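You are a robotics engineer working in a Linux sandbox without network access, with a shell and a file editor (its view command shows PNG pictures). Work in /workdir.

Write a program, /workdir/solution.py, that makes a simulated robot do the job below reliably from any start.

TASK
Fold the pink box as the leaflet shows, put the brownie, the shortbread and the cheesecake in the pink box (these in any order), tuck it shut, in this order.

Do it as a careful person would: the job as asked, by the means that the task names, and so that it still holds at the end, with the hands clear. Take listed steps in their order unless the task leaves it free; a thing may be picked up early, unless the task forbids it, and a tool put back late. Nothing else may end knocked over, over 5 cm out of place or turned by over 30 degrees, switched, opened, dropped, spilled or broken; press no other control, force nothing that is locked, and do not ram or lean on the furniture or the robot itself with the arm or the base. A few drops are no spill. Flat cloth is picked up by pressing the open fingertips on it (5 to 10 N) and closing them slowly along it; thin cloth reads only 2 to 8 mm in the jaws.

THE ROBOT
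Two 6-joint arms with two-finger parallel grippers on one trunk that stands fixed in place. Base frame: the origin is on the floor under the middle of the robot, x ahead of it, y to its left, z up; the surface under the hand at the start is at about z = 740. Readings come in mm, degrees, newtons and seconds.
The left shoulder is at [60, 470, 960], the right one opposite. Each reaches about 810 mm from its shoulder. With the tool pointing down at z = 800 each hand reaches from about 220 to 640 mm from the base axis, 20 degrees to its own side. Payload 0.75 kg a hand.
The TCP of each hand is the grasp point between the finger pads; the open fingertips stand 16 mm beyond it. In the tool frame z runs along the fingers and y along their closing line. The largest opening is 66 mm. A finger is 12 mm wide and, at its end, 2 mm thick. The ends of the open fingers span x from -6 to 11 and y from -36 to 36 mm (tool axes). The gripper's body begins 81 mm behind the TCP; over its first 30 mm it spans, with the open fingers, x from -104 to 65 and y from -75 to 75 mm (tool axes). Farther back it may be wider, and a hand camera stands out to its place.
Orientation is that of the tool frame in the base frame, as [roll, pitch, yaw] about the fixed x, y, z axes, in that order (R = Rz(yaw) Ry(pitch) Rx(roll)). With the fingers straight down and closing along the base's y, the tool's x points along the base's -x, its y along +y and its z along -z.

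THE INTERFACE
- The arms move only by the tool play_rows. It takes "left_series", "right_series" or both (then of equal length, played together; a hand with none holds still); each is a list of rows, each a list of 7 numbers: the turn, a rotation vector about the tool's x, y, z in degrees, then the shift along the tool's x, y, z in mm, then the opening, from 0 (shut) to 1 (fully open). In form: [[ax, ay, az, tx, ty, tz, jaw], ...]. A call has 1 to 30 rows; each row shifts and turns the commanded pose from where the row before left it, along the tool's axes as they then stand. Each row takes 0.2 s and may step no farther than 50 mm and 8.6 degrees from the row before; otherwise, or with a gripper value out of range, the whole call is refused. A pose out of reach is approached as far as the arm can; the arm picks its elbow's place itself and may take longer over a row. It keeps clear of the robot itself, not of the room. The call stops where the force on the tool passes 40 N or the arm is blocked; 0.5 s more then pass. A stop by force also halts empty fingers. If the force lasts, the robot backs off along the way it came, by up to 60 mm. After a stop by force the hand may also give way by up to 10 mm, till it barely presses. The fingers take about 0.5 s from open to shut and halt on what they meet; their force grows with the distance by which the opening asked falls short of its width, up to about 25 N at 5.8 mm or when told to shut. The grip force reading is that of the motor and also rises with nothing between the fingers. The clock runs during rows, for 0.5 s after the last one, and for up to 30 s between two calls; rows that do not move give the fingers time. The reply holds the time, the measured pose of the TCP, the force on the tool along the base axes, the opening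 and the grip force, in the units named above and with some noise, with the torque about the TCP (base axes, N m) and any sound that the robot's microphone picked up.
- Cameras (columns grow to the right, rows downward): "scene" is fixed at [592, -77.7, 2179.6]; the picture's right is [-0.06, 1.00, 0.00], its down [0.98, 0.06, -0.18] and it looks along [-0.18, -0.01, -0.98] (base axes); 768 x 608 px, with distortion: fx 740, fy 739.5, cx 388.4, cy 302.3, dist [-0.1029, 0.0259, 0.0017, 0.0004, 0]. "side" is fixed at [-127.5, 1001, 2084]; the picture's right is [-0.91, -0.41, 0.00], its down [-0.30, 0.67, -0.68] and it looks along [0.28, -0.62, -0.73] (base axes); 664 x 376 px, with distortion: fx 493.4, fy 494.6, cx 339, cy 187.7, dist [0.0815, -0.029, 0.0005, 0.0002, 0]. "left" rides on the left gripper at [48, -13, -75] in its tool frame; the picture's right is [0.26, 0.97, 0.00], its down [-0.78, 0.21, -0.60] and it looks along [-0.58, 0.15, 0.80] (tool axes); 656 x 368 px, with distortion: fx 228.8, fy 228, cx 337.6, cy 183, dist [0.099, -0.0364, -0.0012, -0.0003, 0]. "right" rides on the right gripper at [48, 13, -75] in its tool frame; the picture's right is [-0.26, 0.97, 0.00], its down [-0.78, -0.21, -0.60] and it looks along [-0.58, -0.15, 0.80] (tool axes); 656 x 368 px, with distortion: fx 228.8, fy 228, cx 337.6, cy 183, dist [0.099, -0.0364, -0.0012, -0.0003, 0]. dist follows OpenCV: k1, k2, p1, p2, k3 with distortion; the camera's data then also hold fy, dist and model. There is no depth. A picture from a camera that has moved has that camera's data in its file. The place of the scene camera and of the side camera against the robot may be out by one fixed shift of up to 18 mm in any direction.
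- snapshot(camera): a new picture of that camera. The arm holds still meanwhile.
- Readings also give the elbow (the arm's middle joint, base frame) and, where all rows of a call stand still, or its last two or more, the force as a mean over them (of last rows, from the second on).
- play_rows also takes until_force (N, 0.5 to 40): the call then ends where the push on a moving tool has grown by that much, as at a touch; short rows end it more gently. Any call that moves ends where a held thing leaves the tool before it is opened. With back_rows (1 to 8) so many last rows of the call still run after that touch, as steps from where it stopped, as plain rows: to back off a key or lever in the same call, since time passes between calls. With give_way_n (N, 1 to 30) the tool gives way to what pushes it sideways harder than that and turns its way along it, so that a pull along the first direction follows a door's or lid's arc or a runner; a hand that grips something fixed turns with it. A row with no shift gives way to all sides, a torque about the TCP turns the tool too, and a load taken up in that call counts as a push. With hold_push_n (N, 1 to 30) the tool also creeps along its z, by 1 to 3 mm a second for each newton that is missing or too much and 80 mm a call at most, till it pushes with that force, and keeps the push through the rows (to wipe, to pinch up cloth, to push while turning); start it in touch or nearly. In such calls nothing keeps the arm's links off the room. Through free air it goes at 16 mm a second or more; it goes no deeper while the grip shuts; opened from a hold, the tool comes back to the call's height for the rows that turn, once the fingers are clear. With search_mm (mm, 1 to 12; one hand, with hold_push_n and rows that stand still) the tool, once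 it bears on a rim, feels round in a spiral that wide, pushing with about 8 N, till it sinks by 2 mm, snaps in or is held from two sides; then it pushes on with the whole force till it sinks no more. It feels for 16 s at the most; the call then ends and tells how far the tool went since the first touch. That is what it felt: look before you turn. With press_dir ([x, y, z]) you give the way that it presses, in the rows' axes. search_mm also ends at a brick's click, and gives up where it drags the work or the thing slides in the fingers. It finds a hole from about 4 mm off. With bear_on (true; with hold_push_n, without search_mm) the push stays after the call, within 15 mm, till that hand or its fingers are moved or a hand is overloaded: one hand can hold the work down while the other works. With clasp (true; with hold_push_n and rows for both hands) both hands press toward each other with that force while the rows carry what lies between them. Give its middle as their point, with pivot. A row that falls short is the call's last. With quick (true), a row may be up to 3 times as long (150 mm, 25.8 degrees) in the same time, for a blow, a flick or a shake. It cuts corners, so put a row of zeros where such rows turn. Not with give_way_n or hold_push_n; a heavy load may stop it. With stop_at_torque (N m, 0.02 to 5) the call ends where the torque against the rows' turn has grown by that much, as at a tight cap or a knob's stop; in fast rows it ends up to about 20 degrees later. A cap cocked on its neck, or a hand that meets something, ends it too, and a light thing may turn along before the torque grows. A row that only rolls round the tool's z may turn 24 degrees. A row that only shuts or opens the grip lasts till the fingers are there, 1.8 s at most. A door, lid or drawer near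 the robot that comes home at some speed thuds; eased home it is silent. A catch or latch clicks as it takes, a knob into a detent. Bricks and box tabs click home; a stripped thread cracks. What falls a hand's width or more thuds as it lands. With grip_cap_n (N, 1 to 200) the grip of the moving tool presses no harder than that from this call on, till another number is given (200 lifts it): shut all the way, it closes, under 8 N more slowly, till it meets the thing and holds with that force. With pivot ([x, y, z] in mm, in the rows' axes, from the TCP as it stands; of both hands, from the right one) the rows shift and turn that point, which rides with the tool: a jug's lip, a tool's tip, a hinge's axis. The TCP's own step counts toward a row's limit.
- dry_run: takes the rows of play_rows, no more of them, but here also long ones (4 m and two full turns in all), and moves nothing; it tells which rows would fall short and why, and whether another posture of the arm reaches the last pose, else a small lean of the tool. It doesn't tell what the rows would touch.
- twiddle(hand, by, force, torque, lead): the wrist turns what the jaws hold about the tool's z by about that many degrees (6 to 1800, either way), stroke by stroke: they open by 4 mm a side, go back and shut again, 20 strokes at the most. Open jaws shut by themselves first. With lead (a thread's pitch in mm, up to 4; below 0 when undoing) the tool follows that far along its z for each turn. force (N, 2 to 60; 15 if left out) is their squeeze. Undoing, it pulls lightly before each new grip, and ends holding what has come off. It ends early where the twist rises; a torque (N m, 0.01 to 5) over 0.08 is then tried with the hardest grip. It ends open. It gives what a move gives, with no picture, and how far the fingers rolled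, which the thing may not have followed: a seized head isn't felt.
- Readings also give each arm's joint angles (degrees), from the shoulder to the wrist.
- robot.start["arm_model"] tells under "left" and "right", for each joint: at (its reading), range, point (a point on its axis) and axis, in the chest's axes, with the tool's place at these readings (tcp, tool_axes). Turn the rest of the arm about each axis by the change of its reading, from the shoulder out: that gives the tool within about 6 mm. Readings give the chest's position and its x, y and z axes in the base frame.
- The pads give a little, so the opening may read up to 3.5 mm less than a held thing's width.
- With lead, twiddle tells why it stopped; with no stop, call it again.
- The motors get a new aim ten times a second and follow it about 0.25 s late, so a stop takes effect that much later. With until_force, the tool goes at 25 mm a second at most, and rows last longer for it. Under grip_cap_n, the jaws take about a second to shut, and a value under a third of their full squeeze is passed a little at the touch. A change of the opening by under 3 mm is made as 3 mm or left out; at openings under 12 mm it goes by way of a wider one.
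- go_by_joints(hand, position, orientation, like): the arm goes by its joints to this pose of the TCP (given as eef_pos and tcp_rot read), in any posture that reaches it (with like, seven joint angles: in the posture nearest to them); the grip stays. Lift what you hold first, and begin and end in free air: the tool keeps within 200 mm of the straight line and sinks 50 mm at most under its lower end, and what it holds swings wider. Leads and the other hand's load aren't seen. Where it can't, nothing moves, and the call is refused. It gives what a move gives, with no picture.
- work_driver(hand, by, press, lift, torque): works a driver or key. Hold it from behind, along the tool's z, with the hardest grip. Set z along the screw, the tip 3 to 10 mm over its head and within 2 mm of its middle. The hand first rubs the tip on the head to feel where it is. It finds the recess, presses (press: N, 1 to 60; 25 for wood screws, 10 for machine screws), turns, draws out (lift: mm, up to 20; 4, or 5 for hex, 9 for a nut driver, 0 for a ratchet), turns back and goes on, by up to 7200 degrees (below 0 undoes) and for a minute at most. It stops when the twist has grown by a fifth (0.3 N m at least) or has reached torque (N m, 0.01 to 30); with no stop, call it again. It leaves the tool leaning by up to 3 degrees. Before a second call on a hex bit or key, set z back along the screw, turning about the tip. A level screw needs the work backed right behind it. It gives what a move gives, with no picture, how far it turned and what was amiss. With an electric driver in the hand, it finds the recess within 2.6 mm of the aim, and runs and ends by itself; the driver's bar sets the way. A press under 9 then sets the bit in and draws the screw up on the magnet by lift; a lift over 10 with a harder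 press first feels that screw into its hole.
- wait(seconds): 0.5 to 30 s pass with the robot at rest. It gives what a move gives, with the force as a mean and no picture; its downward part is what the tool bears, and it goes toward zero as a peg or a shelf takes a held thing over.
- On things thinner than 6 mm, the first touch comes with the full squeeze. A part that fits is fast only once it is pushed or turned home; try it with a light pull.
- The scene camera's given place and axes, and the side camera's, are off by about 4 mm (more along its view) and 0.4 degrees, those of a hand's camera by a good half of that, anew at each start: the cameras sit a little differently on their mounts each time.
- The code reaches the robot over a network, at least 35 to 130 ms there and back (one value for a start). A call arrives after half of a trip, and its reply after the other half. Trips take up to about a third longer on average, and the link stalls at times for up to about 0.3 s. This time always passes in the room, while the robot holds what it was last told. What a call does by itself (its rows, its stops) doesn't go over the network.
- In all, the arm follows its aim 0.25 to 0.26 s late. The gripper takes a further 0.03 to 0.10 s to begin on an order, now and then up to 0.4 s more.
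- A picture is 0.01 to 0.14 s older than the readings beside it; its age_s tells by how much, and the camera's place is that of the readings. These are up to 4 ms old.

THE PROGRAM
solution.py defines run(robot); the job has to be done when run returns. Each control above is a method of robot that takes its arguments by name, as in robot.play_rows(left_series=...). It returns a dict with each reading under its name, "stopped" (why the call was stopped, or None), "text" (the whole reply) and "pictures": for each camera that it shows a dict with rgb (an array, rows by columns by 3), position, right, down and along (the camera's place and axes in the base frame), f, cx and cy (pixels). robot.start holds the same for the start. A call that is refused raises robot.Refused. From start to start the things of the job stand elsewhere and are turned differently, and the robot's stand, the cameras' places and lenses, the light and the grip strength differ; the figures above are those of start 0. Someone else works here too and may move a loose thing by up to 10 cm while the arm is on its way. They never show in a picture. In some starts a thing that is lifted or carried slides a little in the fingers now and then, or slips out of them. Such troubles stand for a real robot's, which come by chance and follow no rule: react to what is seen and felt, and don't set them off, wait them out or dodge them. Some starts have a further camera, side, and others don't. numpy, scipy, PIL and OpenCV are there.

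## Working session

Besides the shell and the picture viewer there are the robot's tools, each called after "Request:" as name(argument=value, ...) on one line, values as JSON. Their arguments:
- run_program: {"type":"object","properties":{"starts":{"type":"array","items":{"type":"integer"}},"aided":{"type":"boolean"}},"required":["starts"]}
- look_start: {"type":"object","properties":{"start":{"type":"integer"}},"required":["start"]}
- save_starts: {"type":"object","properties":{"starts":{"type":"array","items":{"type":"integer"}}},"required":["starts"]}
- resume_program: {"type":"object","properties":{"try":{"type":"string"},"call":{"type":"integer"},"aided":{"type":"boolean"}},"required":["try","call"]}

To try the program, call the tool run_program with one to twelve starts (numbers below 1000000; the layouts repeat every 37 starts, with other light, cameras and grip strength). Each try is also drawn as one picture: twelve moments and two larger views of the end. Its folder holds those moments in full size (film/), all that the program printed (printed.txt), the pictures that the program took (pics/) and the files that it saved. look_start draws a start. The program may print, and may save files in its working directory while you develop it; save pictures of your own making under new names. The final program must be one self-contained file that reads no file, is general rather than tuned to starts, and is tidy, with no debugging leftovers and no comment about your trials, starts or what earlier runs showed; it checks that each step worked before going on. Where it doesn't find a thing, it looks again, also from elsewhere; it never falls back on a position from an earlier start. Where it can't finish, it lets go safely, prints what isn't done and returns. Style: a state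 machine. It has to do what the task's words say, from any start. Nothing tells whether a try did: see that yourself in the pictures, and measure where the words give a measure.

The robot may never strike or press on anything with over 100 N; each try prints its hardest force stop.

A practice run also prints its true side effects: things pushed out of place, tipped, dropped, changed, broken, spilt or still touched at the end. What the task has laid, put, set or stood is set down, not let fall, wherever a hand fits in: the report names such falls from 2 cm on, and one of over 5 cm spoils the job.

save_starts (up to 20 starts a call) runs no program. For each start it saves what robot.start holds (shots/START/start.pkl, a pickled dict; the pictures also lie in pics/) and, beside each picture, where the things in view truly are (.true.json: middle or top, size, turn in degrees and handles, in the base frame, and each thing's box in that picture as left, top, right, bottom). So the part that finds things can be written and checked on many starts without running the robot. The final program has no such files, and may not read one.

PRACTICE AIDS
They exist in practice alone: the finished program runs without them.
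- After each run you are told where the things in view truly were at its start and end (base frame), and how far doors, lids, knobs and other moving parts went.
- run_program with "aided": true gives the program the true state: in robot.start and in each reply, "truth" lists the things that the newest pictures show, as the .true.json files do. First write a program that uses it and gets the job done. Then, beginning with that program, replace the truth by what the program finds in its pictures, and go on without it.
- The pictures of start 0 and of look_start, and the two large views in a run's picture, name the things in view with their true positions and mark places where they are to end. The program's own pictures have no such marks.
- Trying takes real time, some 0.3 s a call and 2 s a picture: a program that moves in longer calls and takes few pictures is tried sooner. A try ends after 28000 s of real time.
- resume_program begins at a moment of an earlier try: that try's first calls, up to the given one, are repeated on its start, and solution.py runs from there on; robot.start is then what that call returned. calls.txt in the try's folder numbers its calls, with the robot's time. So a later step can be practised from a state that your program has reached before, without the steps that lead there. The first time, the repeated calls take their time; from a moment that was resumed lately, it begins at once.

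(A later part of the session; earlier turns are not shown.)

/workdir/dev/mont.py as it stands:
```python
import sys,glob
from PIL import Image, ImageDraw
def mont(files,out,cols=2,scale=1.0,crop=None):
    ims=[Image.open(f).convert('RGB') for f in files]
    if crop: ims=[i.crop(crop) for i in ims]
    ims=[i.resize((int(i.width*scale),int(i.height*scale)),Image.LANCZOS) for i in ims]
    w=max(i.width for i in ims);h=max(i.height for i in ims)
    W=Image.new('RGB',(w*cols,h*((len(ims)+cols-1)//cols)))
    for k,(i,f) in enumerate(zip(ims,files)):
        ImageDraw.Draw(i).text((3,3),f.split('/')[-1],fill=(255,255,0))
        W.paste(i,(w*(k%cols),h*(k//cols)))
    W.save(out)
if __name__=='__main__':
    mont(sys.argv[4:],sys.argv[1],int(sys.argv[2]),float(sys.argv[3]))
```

```bash
cd /workdir; ls; ls dev runs; wc -l dev/*.py; cat dev/mk.sh; cat dev/base.py dev/cam.py dev/rig.py
```

```text
__pycache__
dev
pics
runs
shots
solution.py
start0
dev:
a1.py
a2.py
a3.py
base.py
cam.py
devtools.py
e1.py
e2.py
e3.py
e4.py
e5.py
e6.py
flat.py
geo.py
kin.py
kinlib.py
lib0.py
med.py
mk.sh
mont.py
rect.py
rig.py
vis0.py
xp.py

runs:
003_start0
004_start14
004_start8
005_start8
006_start18
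007_start18
008_start18
009_start18
010_start18
   12 dev/a1.py
   37 dev/a2.py
   15 dev/a3.py
  144 dev/base.py
   24 dev/cam.py
   38 dev/devtools.py
   16 dev/e1.py
   18 dev/e2.py
   24 dev/e3.py
   31 dev/e4.py
   20 dev/e5.py
   25 dev/e6.py
   71 dev/flat.py
   26 dev/geo.py
   12 dev/kin.py
   18 dev/kinlib.py
   64 dev/lib0.py
   33 dev/med.py
   14 dev/mont.py
   17 dev/rect.py
  122 dev/rig.py
   72 dev/vis0.py
   10 dev/xp.py
  863 total
#!/bin/bash
cd /workdir/dev; cat base.py cam.py rig.py flat.py devtools.py "$@" > ../solution.py; python3 -m py_compile ../solution.py
import numpy as np
import cv2
from scipy.optimize import least_squares
from scipy.spatial.transform import Rotation

# ---------------------------------------------------------------- geometry
inv = np.linalg.inv
norm = np.linalg.norm
HANDS = ('left', 'right')
X, Y, Z = np.eye(3)


def rotm(degrees):
    return Rotation.from_rotvec(np.radians(degrees)).as_matrix()


def rotvec(R):
    return np.degrees(Rotation.from_matrix(R).as_rotvec())


def cos(a):
    return np.cos(np.radians(a))


def sin(a):
    return np.sin(np.radians(a))


def heading(v):
    return np.degrees(np.arctan2(v[1], v[0]))


def wrap(a, period=360.):
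    return (a + period / 2) % period - period / 2


def Ry(a):
    c, s = cos(a), sin(a)
    return np.array([[c, 0, s], [0, 1, 0], [-s, 0, c]])


def Rz(a):
    c, s = cos(a), sin(a)
    return np.array([[c, -s, 0], [s, c, 0], [0, 0, 1]])


def frame(p=(0, 0, 0), R=np.eye(3)):
    T = np.eye(4)
    T[:3, :3], T[:3, 3] = R, p
    return T


def apply(T, points):
    return np.asarray(points, float) @ T[:3, :3].T + T[:3, 3]


def twist(x):
    return frame(x[:3], rotm(x[3:]))


def untwist(T):
    return np.r_[T[:3, 3], rotvec(T[:3, :3])]


def shifted(T, d):
    return frame(d) @ T


def between(A, B, t):
    return frame(A[:3, 3] + t * (B[:3, 3] - A[:3, 3]), A[:3, :3] @ rotm(t * rotvec(A[:3, :3].T @ B[:3, :3])))


def tool(p, jaw_heading, lean_heading=0., lean=0.):
    """Fingertip pose at p. The hand camera looks toward jaw_heading (the jaws close across that),
    and the fingers point `lean` degrees off straight down, toward lean_heading."""
    R = Rz(lean_heading) @ Ry(-lean) @ Rz(jaw_heading - lean_heading) @ np.diag([-1., 1, -1])
    return frame(p, R)


# ---------------------------------------------------------------- arms
TIP = 16.                                   # fingertips beyond the TCP
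UPPER, FORE, WRIST = np.array([59.5, 0, 300.]), 300., 199.7 + TIP
Q_MIN = np.array([-175., -104, 2, -175, -105, -175])
Q_MAX = np.array([175., 70, 178, 175, 126, 175])
FRICTION = np.array([.22, .6, .48, .2, .2, .2])      # dead band of each joint, degrees
MAX_JAW = 66.


class Arm:
    """Kinematics of one arm, with the offsets between its motors' readings and its true joints."""

    def __init__(self, name):
        self.name = name
        self.side = 1. if name == 'right' else -1.
        self.shoulder = np.array([60., -470 * self.side, 960.])
        self.offset = np.zeros(6)
        self.mount = None                   # camera in the fingertip frame
        self.given_mount = None
        self.aim = None                     # pose last commanded, in the motors' terms
        self.goal = None                    # true pose last wanted
        self.lead = np.zeros(6)             # how far the aim runs ahead, against friction
        self.bias = np.zeros(6)
        self.jaw = 1.
        self.q = None

    def fk(self, q):
        turn = Rz(self.side * q[0])
        fore = turn @ Ry(q[1] + q[2])
        R = fore @ Rz(self.side * q[3]) @ Ry(q[4]) @ Rz(self.side * q[5])
        return frame(self.shoulder + turn @ Ry(q[1]) @ UPPER + FORE * fore[:, 2] + WRIST * R[:, 2], R)

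    def ik(self, T):
        w = T[:3, 3] - WRIST * T[:3, 2] - self.shoulder
        r, upper = np.hypot(w[0], w[1]), norm(UPPER)
        c = (w @ w - upper ** 2 - FORE ** 2) / (2 * upper * FORE)
        if abs(c) > 1:
            return None
        bend, crank = np.arccos(c), np.arctan2(UPPER[0], UPPER[2])
        lift = np.arctan2(r, w[2]) - np.arctan2(FORE * np.sin(bend), upper + FORE * np.cos(bend))
        q1, q2, q3 = heading(w), np.degrees(lift - crank), np.degrees(bend + crank)
        W = (Rz(q1) @ Ry(q2 + q3)).T @ T[:3, :3]
        q5 = np.degrees(np.arccos(np.clip(W[2, 2], -1, 1)))
        return np.array([self.side * q1, q2, q3, self.side * heading(W[:2, 2]), q5,
                         self.side * heading([-W[2, 0], W[2, 1]])])

    def room(self, T):
        """Degrees to the nearest joint limit or singular posture; negative where T is out of reach."""
        q = self.ik(T)
        if q is None:
            return -99.
        q = q - self.offset
        return min((q - Q_MIN).min(), (Q_MAX - q).min(), (q[2] - 20) / 2, (q[4] - 8) / 2, 130 - abs(q[3]))

    def read(self, reply):
        R = Rotation.from_euler('xyz', reply[self.name + '_tcp_rot'], degrees=True).as_matrix()
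        self.reading = frame(reply[self.name + '_eef_pos'], R) @ frame((0, 0, TIP))
        q = self.ik(self.reading)
        self.q = np.delete(np.array(reply[self.name + '_joint angles'], float), 2) if q is None else q
        self.width = reply[self.name + '_grip_width']
        self.force = np.array(reply[self.name + '_force'], float)

    @property
    def pose(self):
        return self.fk(self.q + self.offset)


# ---------------------------------------------------------------- cameras
def camera_pose(pic):
    axes = np.stack([pic['right'], pic['down'], pic['along']], 1)
    return frame(pic['position'], Rotation.from_matrix(axes).as_matrix())


def project(pic, points):
    """Pixels of points given in the camera's frame."""
    depth = np.maximum(points[..., 2], 1e-3)
    x, y = np.clip(points[..., 0] / depth, -1.9, 1.9), np.clip(points[..., 1] / depth, -1.9, 1.9)
    k1, k2, p1, p2, k3 = pic.get('dist', np.zeros(5))
    r2 = np.minimum(x * x + y * y, 3.2)
    g = 1 + r2 * (k1 + r2 * (k2 + r2 * k3))
    return np.stack([pic['f'] * (x * g + 2 * p1 * x * y + p2 * (r2 + 2 * x * x)) + pic['cx'],
                     pic.get('fy', pic['f']) * (y * g + p1 * (r2 + 2 * y * y) + 2 * p2 * x * y) + pic['cy']], -1)


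def rays(pic, pixels):
    K = np.array([[pic['f'], 0, pic['cx']], [0, pic.get('fy', pic['f']), pic['cy']], [0, 0, 1.]])
    xy = cv2.undistortPointsIter(np.asarray(pixels, float).reshape(-1, 1, 2), K,
                                 np.array(pic.get('dist', np.zeros(5)), float), None, None, (3, 30, 1e-9))
    return np.c_[xy.reshape(-1, 2), np.ones(len(xy))]


class Trouble(Exception):
    """A step could not be done."""


class Rig:
    """Moves both arms through true fingertip poses, and takes pictures."""

    def __init__(self, robot):
        self.robot = robot
        self.arms = {name: Arm(name) for name in HANDS}
        self.left, self.right = self.arms['left'], self.arms['right']
        self.take(robot.start)
        for arm in self.arms.values():
            arm.aim, arm.goal, arm.jaw = arm.reading, arm.pose, min(1., arm.width / MAX_JAW)
            if arm.name in robot.start.get('pictures', {}):
                arm.mount = arm.given_mount = inv(arm.reading) @ camera_pose(robot.start['pictures'][arm.name])

    def take(self, reply):
        self.reply = reply
        for arm in self.arms.values():
            arm.read(reply)

    def picture(self, camera):
        return self.robot.snapshot(camera=camera)['pictures'][camera]

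    @staticmethod
    def sampled(arm, way, step, turn):
        """The way (poses, or pairs of pose and opening) cut into short steps."""
        A, jaw_a, out = arm.goal, arm.jaw, []
        for point in way:
            B, jaw_b = point if isinstance(point, tuple) else (point, jaw_a)
            tcp = frame((0, 0, -TIP))
            far = max(norm((B - A)[:3, 3]), norm(((B - A) @ tcp)[:3, 3]))
            n = int(max(1, np.ceil(far / step - 1e-6), np.ceil(norm(rotvec(A[:3, :3].T @ B[:3, :3])) / turn - 1e-6)))
            out += [(between(A, B, k / n), jaw_a + (jaw_b - jaw_a) * k / n) for k in range(1, n + 1)]
            A, jaw_a = B, jaw_b
        return out

    @staticmethod
    def aims(arm, path):
        """Motor aims for the path: each joint's aim leads by its dead band in the way it moves."""
        q_was, lead, out = arm.ik(arm.goal), arm.lead, []
        for T, jaw in path:
            q = arm.ik(T)
            if q is None or (q - arm.offset > Q_MAX - 1).any() or (q - arm.offset < Q_MIN + 1).any():
                raise Trouble('the %s arm cannot reach %s' % (arm.name, np.round(T[:3, 3])))
            lead = np.clip(lead + 4 * (q - q_was), -FRICTION, FRICTION)
            out.append((arm.fk(q - arm.offset + arm.bias + lead), jaw, T, lead))
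            q_was = q
        return out

    def play(self, plans, **options):
        """Sends the aims as rows. False if a call was stopped."""
        count = max(len(plan) for plan in plans.values())
        steps = {arm: [] for arm in plans}
        was = {arm: arm.aim for arm in plans}
        for i in range(count):
            now = {arm: plan[min(i, len(plan) - 1)] for arm, plan in plans.items()}
            size = max(np.max(norm(self.row(was[arm], now[arm][0], 0)[:6].reshape(2, 3), axis=1) / (8.4, 48))
                       for arm in plans)
            n = max(1, int(np.ceil(size)))
            for arm in plans:
                steps[arm] += [(between(was[arm], now[arm][0], k / n),) + now[arm][1:] for k in range(1, n + 1)]
                was[arm] = now[arm][0]
        total = len(next(iter(steps.values())))
        for i in range(0, total, 30):
            series = {}
            for arm, plan in steps.items():
                rows = series[arm.name + '_series'] = []
                for aim, arm.jaw, arm.goal, arm.lead in plan[i:i + 30]:
                    rows.append(self.row(arm.aim, aim, arm.jaw).tolist())
                    arm.aim = aim
            self.take(self.robot.play_rows(**series, **options))
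            if self.reply['stopped'] or 'out of reach' in self.reply['text']:
                self.lost(plans)
                return False
        return True

    def lost(self, arms):
        print('   STOP', self.reply['stopped'], [l for l in self.reply['text'].split('\n') if 'reach' in l])
        for arm in arms:
            arm.aim, arm.goal, arm.lead = arm.reading, arm.pose, np.zeros(6)

    @staticmethod
    def row(A, B, jaw):
        tcp = frame((0, 0, -TIP))
        D = inv(A @ tcp) @ B @ tcp
        return np.r_[rotvec(D[:3, :3]), D[:3, 3], np.clip(jaw, 0, 1)]

    def move(self, ways, step=32., turn=7., rest=0, **options):
        """Each arm follows its way; `step` and `turn` are the most per row."""
        plans = {}
        for arm, way in ways.items():
            path = self.sampled(arm, way, step, turn)
            plans[arm] = self.aims(arm, path + path[-1:] * rest)
        return self.play(plans, **options)

    def travel(self, ways, **options):
        """A move that ends in free air; what it misses its goal by corrects the later aims."""
        done = self.move(ways, **options)
        if done:
            for arm in ways:
                arm.bias = arm.bias + .5 * np.clip(arm.ik(arm.goal) - arm.offset - arm.q, -1.5, 1.5)
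        return done

    def settle(self, *arms, within=1., tries=3):
        """Takes up what is left between goal and true pose, in free air."""
        for _ in range(tries):
            plans = {}
            for arm in arms:
                if norm((arm.goal - arm.pose)[:3, 3]) > within:
                    wanted = arm.ik(arm.goal) - arm.offset
                    miss = wanted - arm.q
                    same = (miss * arm.lead > 0) & (abs(arm.lead) > .8 * FRICTION)
                    lead = np.where(abs(miss) > .07, np.sign(miss) * FRICTION * .85, arm.lead * .7)
                    arm.bias = arm.bias + np.where(same, .6, .25) * np.clip(miss, -1, 1)
                    plans[arm] = [(arm.fk(wanted + arm.bias + lead), arm.jaw, arm.goal, lead)] * 2
            if not plans:
                return
            self.play(plans)
```

```bash
cd /workdir; cat dev/flat.py dev/devtools.py dev/xp.py dev/e6.py; ls runs/010_start18 runs/010_start18/pics; cat runs/010_start18/printed.txt
```

```text
TABLE = 740.
HALF = [(203.3, 0), (203.3, 32.5), (206.3, 34.5), (206.3, 66), (203.3, 68), (203.3, 86), (154.4, 88.5), (147.7, 88.5), (147.7, 92), (96.6, 92), (96.6, 94.5), (152.5, 94.5), (152.5, 131), (133, 141), (93.2, 141), (93.2, 142.7), (-93.2, 142.7), (-93.2, 141), (-132, 141), (-152, 131), (-152, 94.5), (-96.6, 94.5), (-96.6, 92), (-147.7, 92), (-147.7, 87.2), (-155, 87.2), (-156, 95), (-162, 105), (-178, 118), (-202, 130.5), (-308, 130.5), (-325, 87.2), (-331, 87.2), (-331, 83), (-374.5, 70.5)]
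OUT = np.array(HALF + [(u, -v) for u, v in HALF[:0:-1]])
SLOTS = [np.array([(88, s*33), (91.8, s*33), (91.8, s*68), (88, s*68)])[::-s] for s in (1, -1)]
def samples(polys, ds=3):
    P = []; N = []
    for poly in polys:
        for a, b in zip(poly, np.roll(poly, -1, 0)):
            L = np.linalg.norm(b-a)
            if L < 6: continue
            t = (b-a)/L
            for s in np.linspace(2, L-2, max(2, int(L/ds))): P.append(a+t*s); N.append([t[1], -t[0]])
    return np.array(P), np.array(N)
def flat_fit(cam, T, radii=(30, 20, 12, 6, 4, 3, 3), dbg=None):
    f = cv2.GaussianBlur(cam['rgb'].astype(np.float32), (0, 0), 0.7)+2; bg = f[..., 2]/f[..., 1]; rg = f[..., 0]/f[..., 1]
    blue = f[..., 2]; H, W = blue.shape
    pink = ((bg > 0.85) & (rg > 1.13) & (blue > 50)).astype(np.float32)
    wood = ((bg < 0.72) & (rg > 1.2) & (f[..., 0] > 45)).astype(np.float32)
    P2, N2 = samples([OUT]+SLOTS); app = apply
    for rad in radii:
        c = inv(T)[:3, 3]
        z = np.where(((c[:2]-P2)*N2).sum(1) > 0, 0.3, 2.9)
        P = np.c_[P2, z]; N = np.c_[N2, 0*z]; Tn = np.c_[-N2[:, 1], N2[:, 0], 0*z]
        Pc = app(T, P); uv = project(cam, Pc)
        t = project(cam, app(T, P+Tn*.5))-uv; n = np.c_[t[:, 1], -t[:, 0]]; n /= np.linalg.norm(n, axis=1)[:, None]+1e-9
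        n *= np.sign(((project(cam, app(T, P+N*.5))-uv)*n).sum(1))[:, None]
        ok = (Pc[:, 2] > 20) & (np.hypot(Pc[:, 0], Pc[:, 1]) < 1.6*Pc[:, 2]) & (uv[:, 0] > 4) & (uv[:, 0] < W-5) & (uv[:, 1] > 4) & (uv[:, 1] < H-5)
        P, uv, n = P[ok], uv[ok], n[ok]
        if len(P) < 20: return T, 0, 9, None
        s = np.arange(-rad-3, rad+3.1, .5)
        G = (uv[:, None]+s[None, :, None]*n[:, None]).astype(np.float32)
        smp = lambda im: cv2.remap(im, G[..., 0], G[..., 1], cv2.INTER_LINEAR, borderMode=cv2.BORDER_CONSTANT)
        pk, wd, bl = smp(pink), smp(wood), smp(blue)
        sc = (bl[:, 5:-7]-bl[:, 7:-5])*(pk[:, :-12] > .5)*((wd[:, 12:] > .5) | (wd[:, 9:-3] > .5))
        sc = sc*(1-0.3*np.abs(s[6:-6])/rad)
        k = sc.argmax(1); i = np.arange(len(k)); good = (sc[i, k] > 8) & (k > 0) & (k < sc.shape[1]-1)
        gr = bl[:, 5:-7]-bl[:, 7:-5]; kk = np.clip(k, 1, sc.shape[1]-2)
        a, b, c = gr[i, kk-1], gr[i, kk], gr[i, kk+1]
        off = s[6:-6][k]+.5*np.clip(.5*(a-c)/np.minimum(a-2*b+c, -1e-3), -1, 1)
        P, n, tgt = P[good], n[good], (uv+off[:, None]*n)[good]
        if len(P) < 20: return T, 0, 9, None
        for it in range(4):
            res = lambda T: ((project(cam, app(T, P))-tgt)*n).sum(1)
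            r0 = res(T)
            J = np.stack([(res(twist(e*.01)@T)-r0)/.01 for e in np.eye(6)], 1)
            w = 1/(1+(r0/max(.6, rad/4))**2)
            Hs = J.T@(J*w[:, None])
            T = twist(np.linalg.solve(Hs+np.diag([.02]*3+[.05]*3)*(rad*rad/4), -J.T@(w*r0)))@T
    r0 = res(T)
    return T, int((abs(r0) < 1).sum()), float(np.median(abs(r0))), Hs
def calibrate(rig, views, B0):
    """views: (arm, q, box->camera, information)"""
    arms = list(rig.arms.values())
    prior = np.r_[np.tile(np.r_[1, .6, .6, 2, 2, 2.5, 2, 2, 2, .3, .3, .3], 2), 30, 30, 1., 5]
    W = [np.linalg.cholesky(inv(inv(H+1e-6*np.eye(6))*.7**2+np.diag([.4]*3+[.08]*3)**2)).T for _, _, _, H in views]
    def box(x): return frame(B0[:3, 3]+x[24:27], Rz(x[27])@B0[:3, :3])
    def errs(x):
        out = []
        for arm, q, T, _ in views:
            y = x[12*arms.index(arm):][:12]
            out.append(untwist(inv(arm.fk(q+y[:6])@arm.given_mount@twist(y[6:]))@box(x)@inv(T)))
        return out
    x = least_squares(lambda x: np.r_[np.concatenate([w@e for w, e in zip(W, errs(x*prior))]), x], np.zeros(28), loss='soft_l1', f_scale=2).x*prior
    for i, arm in enumerate(arms):
        q = arm.ik(arm.goal)-arm.offset
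        arm.offset = x[12*i:12*i+6]; arm.mount = arm.given_mount@twist(x[12*i+6:12*i+12]); arm.goal = arm.fk(q+arm.offset)
        print(arm.name, 'offset', arm.offset.round(2).tolist(), 'mount', x[12*i+6:12*i+12].round(2).tolist())
    for v, e in zip(views, errs(x)): print('  ', v[0].name, v[1], e.round(2).tolist())
    return box(x)


import pickle, os, time, sys
np.set_printoptions(precision=1, suppress=True, linewidth=220)
SHORT = {'back wall': 'BW', 'front wall': 'FW', 'wall top': 'WT', 'inner wall': 'IW', 'left side': 'LS', 'right side': 'RS', 'left back ear': 'lb', 'left front ear': 'lf', 'right back ear': 'rb', 'right front ear': 'rf', 'lid': 'LID', 'lid flap': 'FL', 'left lid wing': 'LW', 'right lid wing': 'RW'}
class Spy:
    """Counts calls, keeps the newest truth, logs pictures."""
    def __init__(s, robot):
        s._r = robot; s.start = robot.start; s.Refused = robot.Refused; s.n = 0; s.truth = robot.start.get('truth'); s.log = []; s.rig = None
    def __getattr__(s, name):
        f = getattr(s._r, name)
        def call(**kw):
            r = f(**kw); s.n += 1
            if r.get('truth'): s.truth = r['truth']
            extra = [l for l in r['text'].split('\n') if l and not l.startswith(('time_s', 'left_', 'right_', 'chest', 'left joints allow', 'right joints allow', 'taken'))]
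            if extra: print('   !!', s.n, [e[:200] for e in extra])
            if name == 'snapshot' and s.rig is not None:
                s.log.append(dict(n=s.n, cam=kw['camera'], pic=r['pictures'][kw['camera']], truth=s.truth, arms={h: dict(q=a.q.copy(), pose=a.pose, mount=a.mount, offset=a.offset.copy(), width=a.width) for h, a in s.rig.arms.items()}))
            return r
        return call
    def dump(s): pickle.dump(s.log, open('log.pkl', 'wb'))
def true_box(truth):
    T = {t['name']: t for t in truth}
    P = np.array([T[n][k] for n in ('pink box back wall', 'pink box front wall') for k in ('pivot',) if n in T] + [T['pink box']['centre']])[:, :2]
    a = T['pink box']['yaw']-90
    if len(P) == 3: a = (a + a + wrap(heading(P[1]-P[0])-a))/2
    return frame([*T['pink box']['centre'][:2], 740], Rz(a))
def angles(truth):
    if not truth: return ''
    A = {SHORT[t['name'][9:]]: t['now'] for t in truth if 'now' in t}
    return ' '.join('%s=%.0f' % (k, A[k]) for k in SHORT.values() if k in A and abs(A[k]) > .5) + ' | ' + ' '.join('%s y%d t%s' % ([int(v) for v in t['centre']], t['yaw'], t['tilt']) for t in truth if t['name'] == 'pink box')
def checkpoint(name, spy, rig, extra=None):
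    pickle.dump(dict(n=spy.n, arms={h: dict(a.__dict__) for h, a in rig.arms.items()}, extra=extra), open(f'ck_{name}.pkl', 'wb'))
    print('CHECKPOINT', name, 'call', spy.n)
def restore(path, spy, rig):
    d = pickle.load(open(path, 'rb')); spy.n = d['n']
    for h, a in rig.arms.items(): a.__dict__.update(d['arms'][h])
    return d['extra']
def begin(robot, ck):
    global rb, g, L, R, B
    rb = Spy(robot); g = Rig(rb); rb.rig = g; L, R = g.left, g.right
    B = restore('/workdir/runs/'+ck, rb, g)
    return rb
def bt(p, jh, lh=0., lean=0., at=(4, 0, 0)):
    return B @ tool(p, jh, lh, lean) @ frame(-np.array(at, float))
def where(a, at=(4, 0, 0)): return apply(inv(B) @ a.pose, at)
def rep(tag, a=None, at=(4, 0, 0)):
    print(rb.n, tag, '' if a is None else '%s want %s F %s w %.1f' % (where(a, at), apply(inv(B)@a.goal, at), B[:3, :3].T@a.force, a.width), angles(rb.truth))
def run(robot):
    begin(robot, '009_start18/ck_cal.pkl')
    g.picture('scene')
    g.travel({L: [bt([60, -10, 20], 0, 180, 25)]})
    g.move({L: [bt([60, -10, -6], 0, 180, 25)]}, step=8); rep('hold', L)
    at = (4, -33, 0)
    P = lambda v, z, lean=10: bt([-50, v, z], 180, 60, lean, at)
    print(apply(inv(B)@P(-150, 20), [(4, -33, 0), (4, 33, 0)]))
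    if apply(inv(B)@P(-150, 20), (4, 33, 0))[1] < -150: at = (4, 33, 0)
    print([R.room(P(-150, z)) for z in (0, 20, 50)])
    g.travel({R: [(P(-152, 60), 1.), P(-152, 12)]}); g.settle(R); rep('above', R, at)
    for z in (6, 2, 0, -2, -4):
        g.move({R: [P(-152, z)]}, step=2); rep('down', R, at)
    for v in (-148, -144, -141, -138):
        g.move({R: [P(v, -3)]}, step=2); rep('in', R, at)
    g.picture('right')
    for a in (5, 10, 15, 20, 30, 45, 60, 75, 90):
        g.move({R: [P(-91.5-46*cos(a), 46*sin(a)-3)]}, step=3); rep('arc%d' % a, R, at)
        if a in (20, 60): g.picture('right')
    g.picture('right'); g.picture('left')
    g.move({R: [P(-120, 40)]}, step=5); rep('back', R, at)
    g.move({R: [P(-145, 30)]}, step=5); rep('back', R, at)
    g.move({R: [P(-145, 90)]}); rep('up', R, at)
    for i in range(3): g.take(rb.wait(seconds=5)); rep('wait')
    rb.dump()
runs/010_start18:
calls.txt
film
film.png
log.pkl
pics
printed.txt
solution.py

runs/010_start18/pics:
047_scene.json
047_scene.png
066_right.json
066_right.png
072_right.json
072_right.png
076_right.json
076_right.png
080_right.json
080_right.png
081_left.json
081_left.png
40 hold [ 54.8 -14.7   5.8] want [ 60. -10.  -6.] F [ 9.4  4.2 16.2] w 0.0  | [337, -17, 741] y-178 t0
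[[ -50.  -150.    20. ]
 [ -49.6 -215.2   10.1]]
[np.float64(7.907677157460064), np.float64(9.80643320886292), np.float64(12.191305345555069)]
44 above [ -49.9 -150.8   10.1] want [ -50. -152.   12.] F [ 8.1 -9.5 -2.8] w 65.9  | [338, -18, 741] y-178 t0
45 down [ -48.8 -151.6   10.5] want [ -50. -152.    6.] F [-1.4  1.2  2. ] w 65.9  | [338, -18, 741] y-178 t0
46 down [ -49.2 -151.5    5.6] want [ -50. -152.    2.] F [-1.7  1.7  2.2] w 65.9  | [338, -19, 741] y-178 t0
47 down [ -49.2 -151.3    4.4] want [ -50. -152.   -0.] F [-2.3  2.8  1.8] w 65.9  | [338, -19, 741] y-178 t0
48 down [ -49.4 -151.     1.3] want [ -50. -152.   -2.] F [-4.2  3.9  1.6] w 65.9  | [338, -19, 741] y-178 t0
49 down [ -49.4 -151.     0.8] want [ -50. -152.   -4.] F [-6.4  6.6  3.9] w 65.9  | [338, -19, 741] y-178 t0
50 in [ -49.2 -150.6    0.9] want [ -50. -148.   -3.] F [  7.8 -10.6  -3.1] w 65.9  | [338, -19, 741] y-178 t0
51 in [ -50.5 -147.5    1. ] want [ -50. -144.   -3.] F [  7.8 -10.4  -1.7] w 65.9  | [338, -19, 741] y-178 t0
52 in [ -50.7 -146.1    0.8] want [ -50. -141.   -3.] F [  6.3 -10.7  -2.2] w 65.9  | [338, -19, 741] y-178 t0
53 in [ -52.  -145.     1.1] want [ -50. -138.   -3.] F [  7.7 -12.3  -3. ] w 65.9  | [337, -19, 741] y-179 t0
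55 arc5 [ -52.1 -139.9    4. ] want [ -50.  -137.3    1. ] F [ 3.6 -7.4 -2. ] w 65.9  | [337, -20, 741] y-179 t0
56 arc10 [ -50.2 -134.9    5. ] want [ -50.  -136.8    5. ] F [ 5.3 -7.4 -3.3] w 65.9  | [337, -20, 741] y-179 t0
57 arc15 [ -50.1 -134.7    8.6] want [ -50.  -135.9    8.9] F [ 6.8 -9.5 -3.8] w 65.9  | [337, -20, 741] y-179 t0
58 arc20 [ -49.9 -133.2   12.8] want [ -50.  -134.7   12.7] F [  7.8 -10.2  -3.6] w 65.9  | [337, -20, 741] y-179 t0
60 arc30 [ -50.7 -129.8   20.2] want [ -50.  -131.3   20. ] F [ 7.4 -8.9 -2. ] w 65.9  | [337, -20, 741] y-179 t0
61 arc45 [ -49.9 -124.2   30.6] want [ -50.  -124.    29.5] F [ 6.8 -8.9 -2.9] w 65.9  | [337, -20, 741] y-179 t0
62 arc60 [ -49.8 -114.7   37.5] want [ -50.  -114.5   36.8] F [ 6.9 -8.1 -2.1] w 65.9  | [337, -20, 741] y-179 t0
64 arc75 [ -50.2 -102.8   42.8] want [ -50.  -103.4   41.4] F [ 7.  -7.3 -1.3] w 65.9  | [337, -20, 741] y-179 t0
65 arc90 [-49.9 -91.4  44.5] want [-50.  -91.5  43. ] F [ 6.4 -7.1 -2.1] w 65.9  | [337, -20, 741] y-179 t0
68 back [ -48.3 -118.6   45.3] want [ -50. -120.   40.] F [-6.2  7.1  1.3] w 65.9  | [337, -20, 741] y-179 t0
69 back [ -48.2 -143.9   34.2] want [ -50. -145.   30.] F [-7.5  8.2  1.2] w 65.9  | [337, -20, 741] y-179 t0
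70 up [ -49.1 -143.3   89.2] want [ -50. -145.   90.] F [-1.2  0.8 -2.7] w 65.9  | [337, -20, 741] y-179 t0
71 wait   | [337, -20, 741] y-179 t0
72 wait   | [337, -20, 741] y-179 t0
73 wait   | [337, -20, 741] y-179 t0
```

```bash
cd /workdir; python3 dev/mont.py /tmp/m.png 2 1.2 runs/010_start18/pics/066_right.png runs/010_start18/pics/072_right.png runs/010_start18/pics/076_right.png runs/010_start18/pics/081_left.png; ls runs/010_start18/film; ls start0/pics; ls shots/18 shots/18/pics; cat shots/18/pics/*scene.true.json | head -c 5000
```

```text
00_0s.png
01_12s.png
02_18s.png
03_32s.png
04_45s.png
05_52s.png
06_60s.png
07_71s.png
08_83s.png
09_95s.png
10_101s.png
11_106s.png
000_left.json
000_left.png
000_right.json
000_right.png
000_scene.json
000_scene.png
000_side.json
000_side.png
shots/18:
pics
start.pkl

shots/18/pics:
000_left.json
000_left.png
000_left.true.json
000_right.json
000_right.png
000_right.true.json
000_scene.json
000_scene.png
000_scene.true.json
000_side.json
000_side.png
000_side.true.json
{"time_s": 0.0, "things": [{"name": "pink box", "centre": [335.0, -12.0, 741.0], "size": [183.0, 193.0, 3.0], "yaw": -178.0, "tilt": 0, "foot_top_z": [740.0, 743.0], "box": [333, 289, 508, 457]}, {"name": "brownie", "centre": [355.0, 224.0, 751.0], "size": [50.0, 50.0, 22.0], "yaw": -164.0, "tilt": 0, "foot_top_z": [740.0, 762.0], "box": [265, 266, 306, 307]}, {"name": "pink box inside", "top": [335.0, -14.0, 743.0], "size": [156.0, 156.0], "yaw": -178.0}, {"name": "shortbread", "centre": [318.0, 339.0, 749.0], "size": [65.0, 40.0, 19.0], "yaw": 163.0, "tilt": 0, "foot_top_z": [740.0, 759.0], "box": [182, 250, 233, 300]}, {"name": "cheesecake", "centre": [488.0, 273.0, 751.0], "size": [65.0, 42.0, 23.0], "yaw": -134.0, "tilt": 0, "foot_top_z": [740.0, 763.0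], "box": [281, 177, 320, 225]}, {"name": "pink box right side", "centre": [218.0, -16.0, 741.0], "moves": "turns", "axis": [-0.03, 1.0, 0.0], "pivot": [243.0, -15.0, 741.0], "now": 0.0, "shut_open": [90.0, 0.0], "box": [320, 400, 457, 490]}, {"name": "pink box back wall", "centre": [339.0, -135.0, 741.0], "moves": "turns", "axis": [-1.0, -0.03, 0.0], "pivot": [338.0, -109.0, 741.0], "now": -0.0, "shut_open": [90.0, 0.0], "box": [459, 342, 541, 472]}, {"name": "pink box right back ear", "centre": [222.0, -138.0, 741.0], "handles": [[227.0, -160.0, 741.0]], "moves": "turns", "axis": [-1.0, -0.03, 0.0], "pivot": [220.0, -109.0, 741.0], "now": 0.0, "shut_open": [90.0, 0.0], "box": [443, 458, 495, 500]}, {"name": "pink box front wall", "centre": [331.0, 110.0, 741.0], "moves": "turns", "axis": [1.0, 0.03, 0.0], "pivot": [331.0, 84.0, 741.0], "now": -0.0, "shut_open": [90.0, 0.0], "box": [302, 275, 388, 399]}, {"name": "pink box right front ear", "centre": [214.0, 106.0, 741.0], "handles": [[217.0, 129.0, 741.0]], "moves": "turns", "axis": [1.0, 0.03, 0.0], "pivot": [214.0, 77.0, 741.0], "now": -0.0, "shut_open": [90.0, 0.0], "box": [287, 384, 335, 431]}, {"name": "pink box left side", "centre": [452.0, -8.0, 741.0], "moves": "turns", "axis": [0.03, -1.0, 0.0], "pivot": [426.0, -9.0, 741.0], "now": 0.0, "shut_open": [90.0, 0.0], "box": [390, 261, 519, 340]}, {"name": "pink box wall top", "centre": [330.0, 139.0, 741.0], "moves": "turns", "axis": [1.0, 0.03, 0.0], "pivot": [330.0, 135.0, 741.0], "now": -0.0, "shut_open": [90.0, 0.0], "box": [299, 275, 357, 382]}, {"name": "pink box left back ear", "centre": [456.0, -130.0, 741.0], "handles": [[446.0, -152.0, 741.0]], "moves": "turns", "axis": [-1.0, -0.03, 0.0], "pivot": [455.0, -102.0, 741.0], "now": 0.0, "shut_open": [90.0,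 0.0], "box": [507, 312, 552, 355]}, {"name": "pink box inner wall", "centre": [329.0, 167.0, 741.0], "handles": [[328.0, 184.0, 741.0]], "moves": "turns", "axis": [1.0, 0.03, 0.0], "pivot": [329.0, 142.0, 741.0], "now": 0.0, "shut_open": [90.0, 0.0], "box": [270, 264, 352, 380]}, {"name": "pink box left front ear", "centre": [447.0, 114.0, 741.0], "handles": [[436.0, 136.0, 741.0]], "moves": "turns", "axis": [1.0, 0.03, 0.0], "pivot": [449.0, 85.0, 741.0], "now": -0.0, "shut_open": [90.0, 0.0], "box": [355, 252, 404, 288]}, {"name": "pink box lid", "centre": [343.0, -251.0, 741.0], "moves": "turns", "axis": [-1.0, -0.03, 0.0], "pivot": [340.0, -160.0, 741.0], "now": 0.0, "shut_open": [90.0, 0.0], "box": [494, 357, 658, 506]}]}
```

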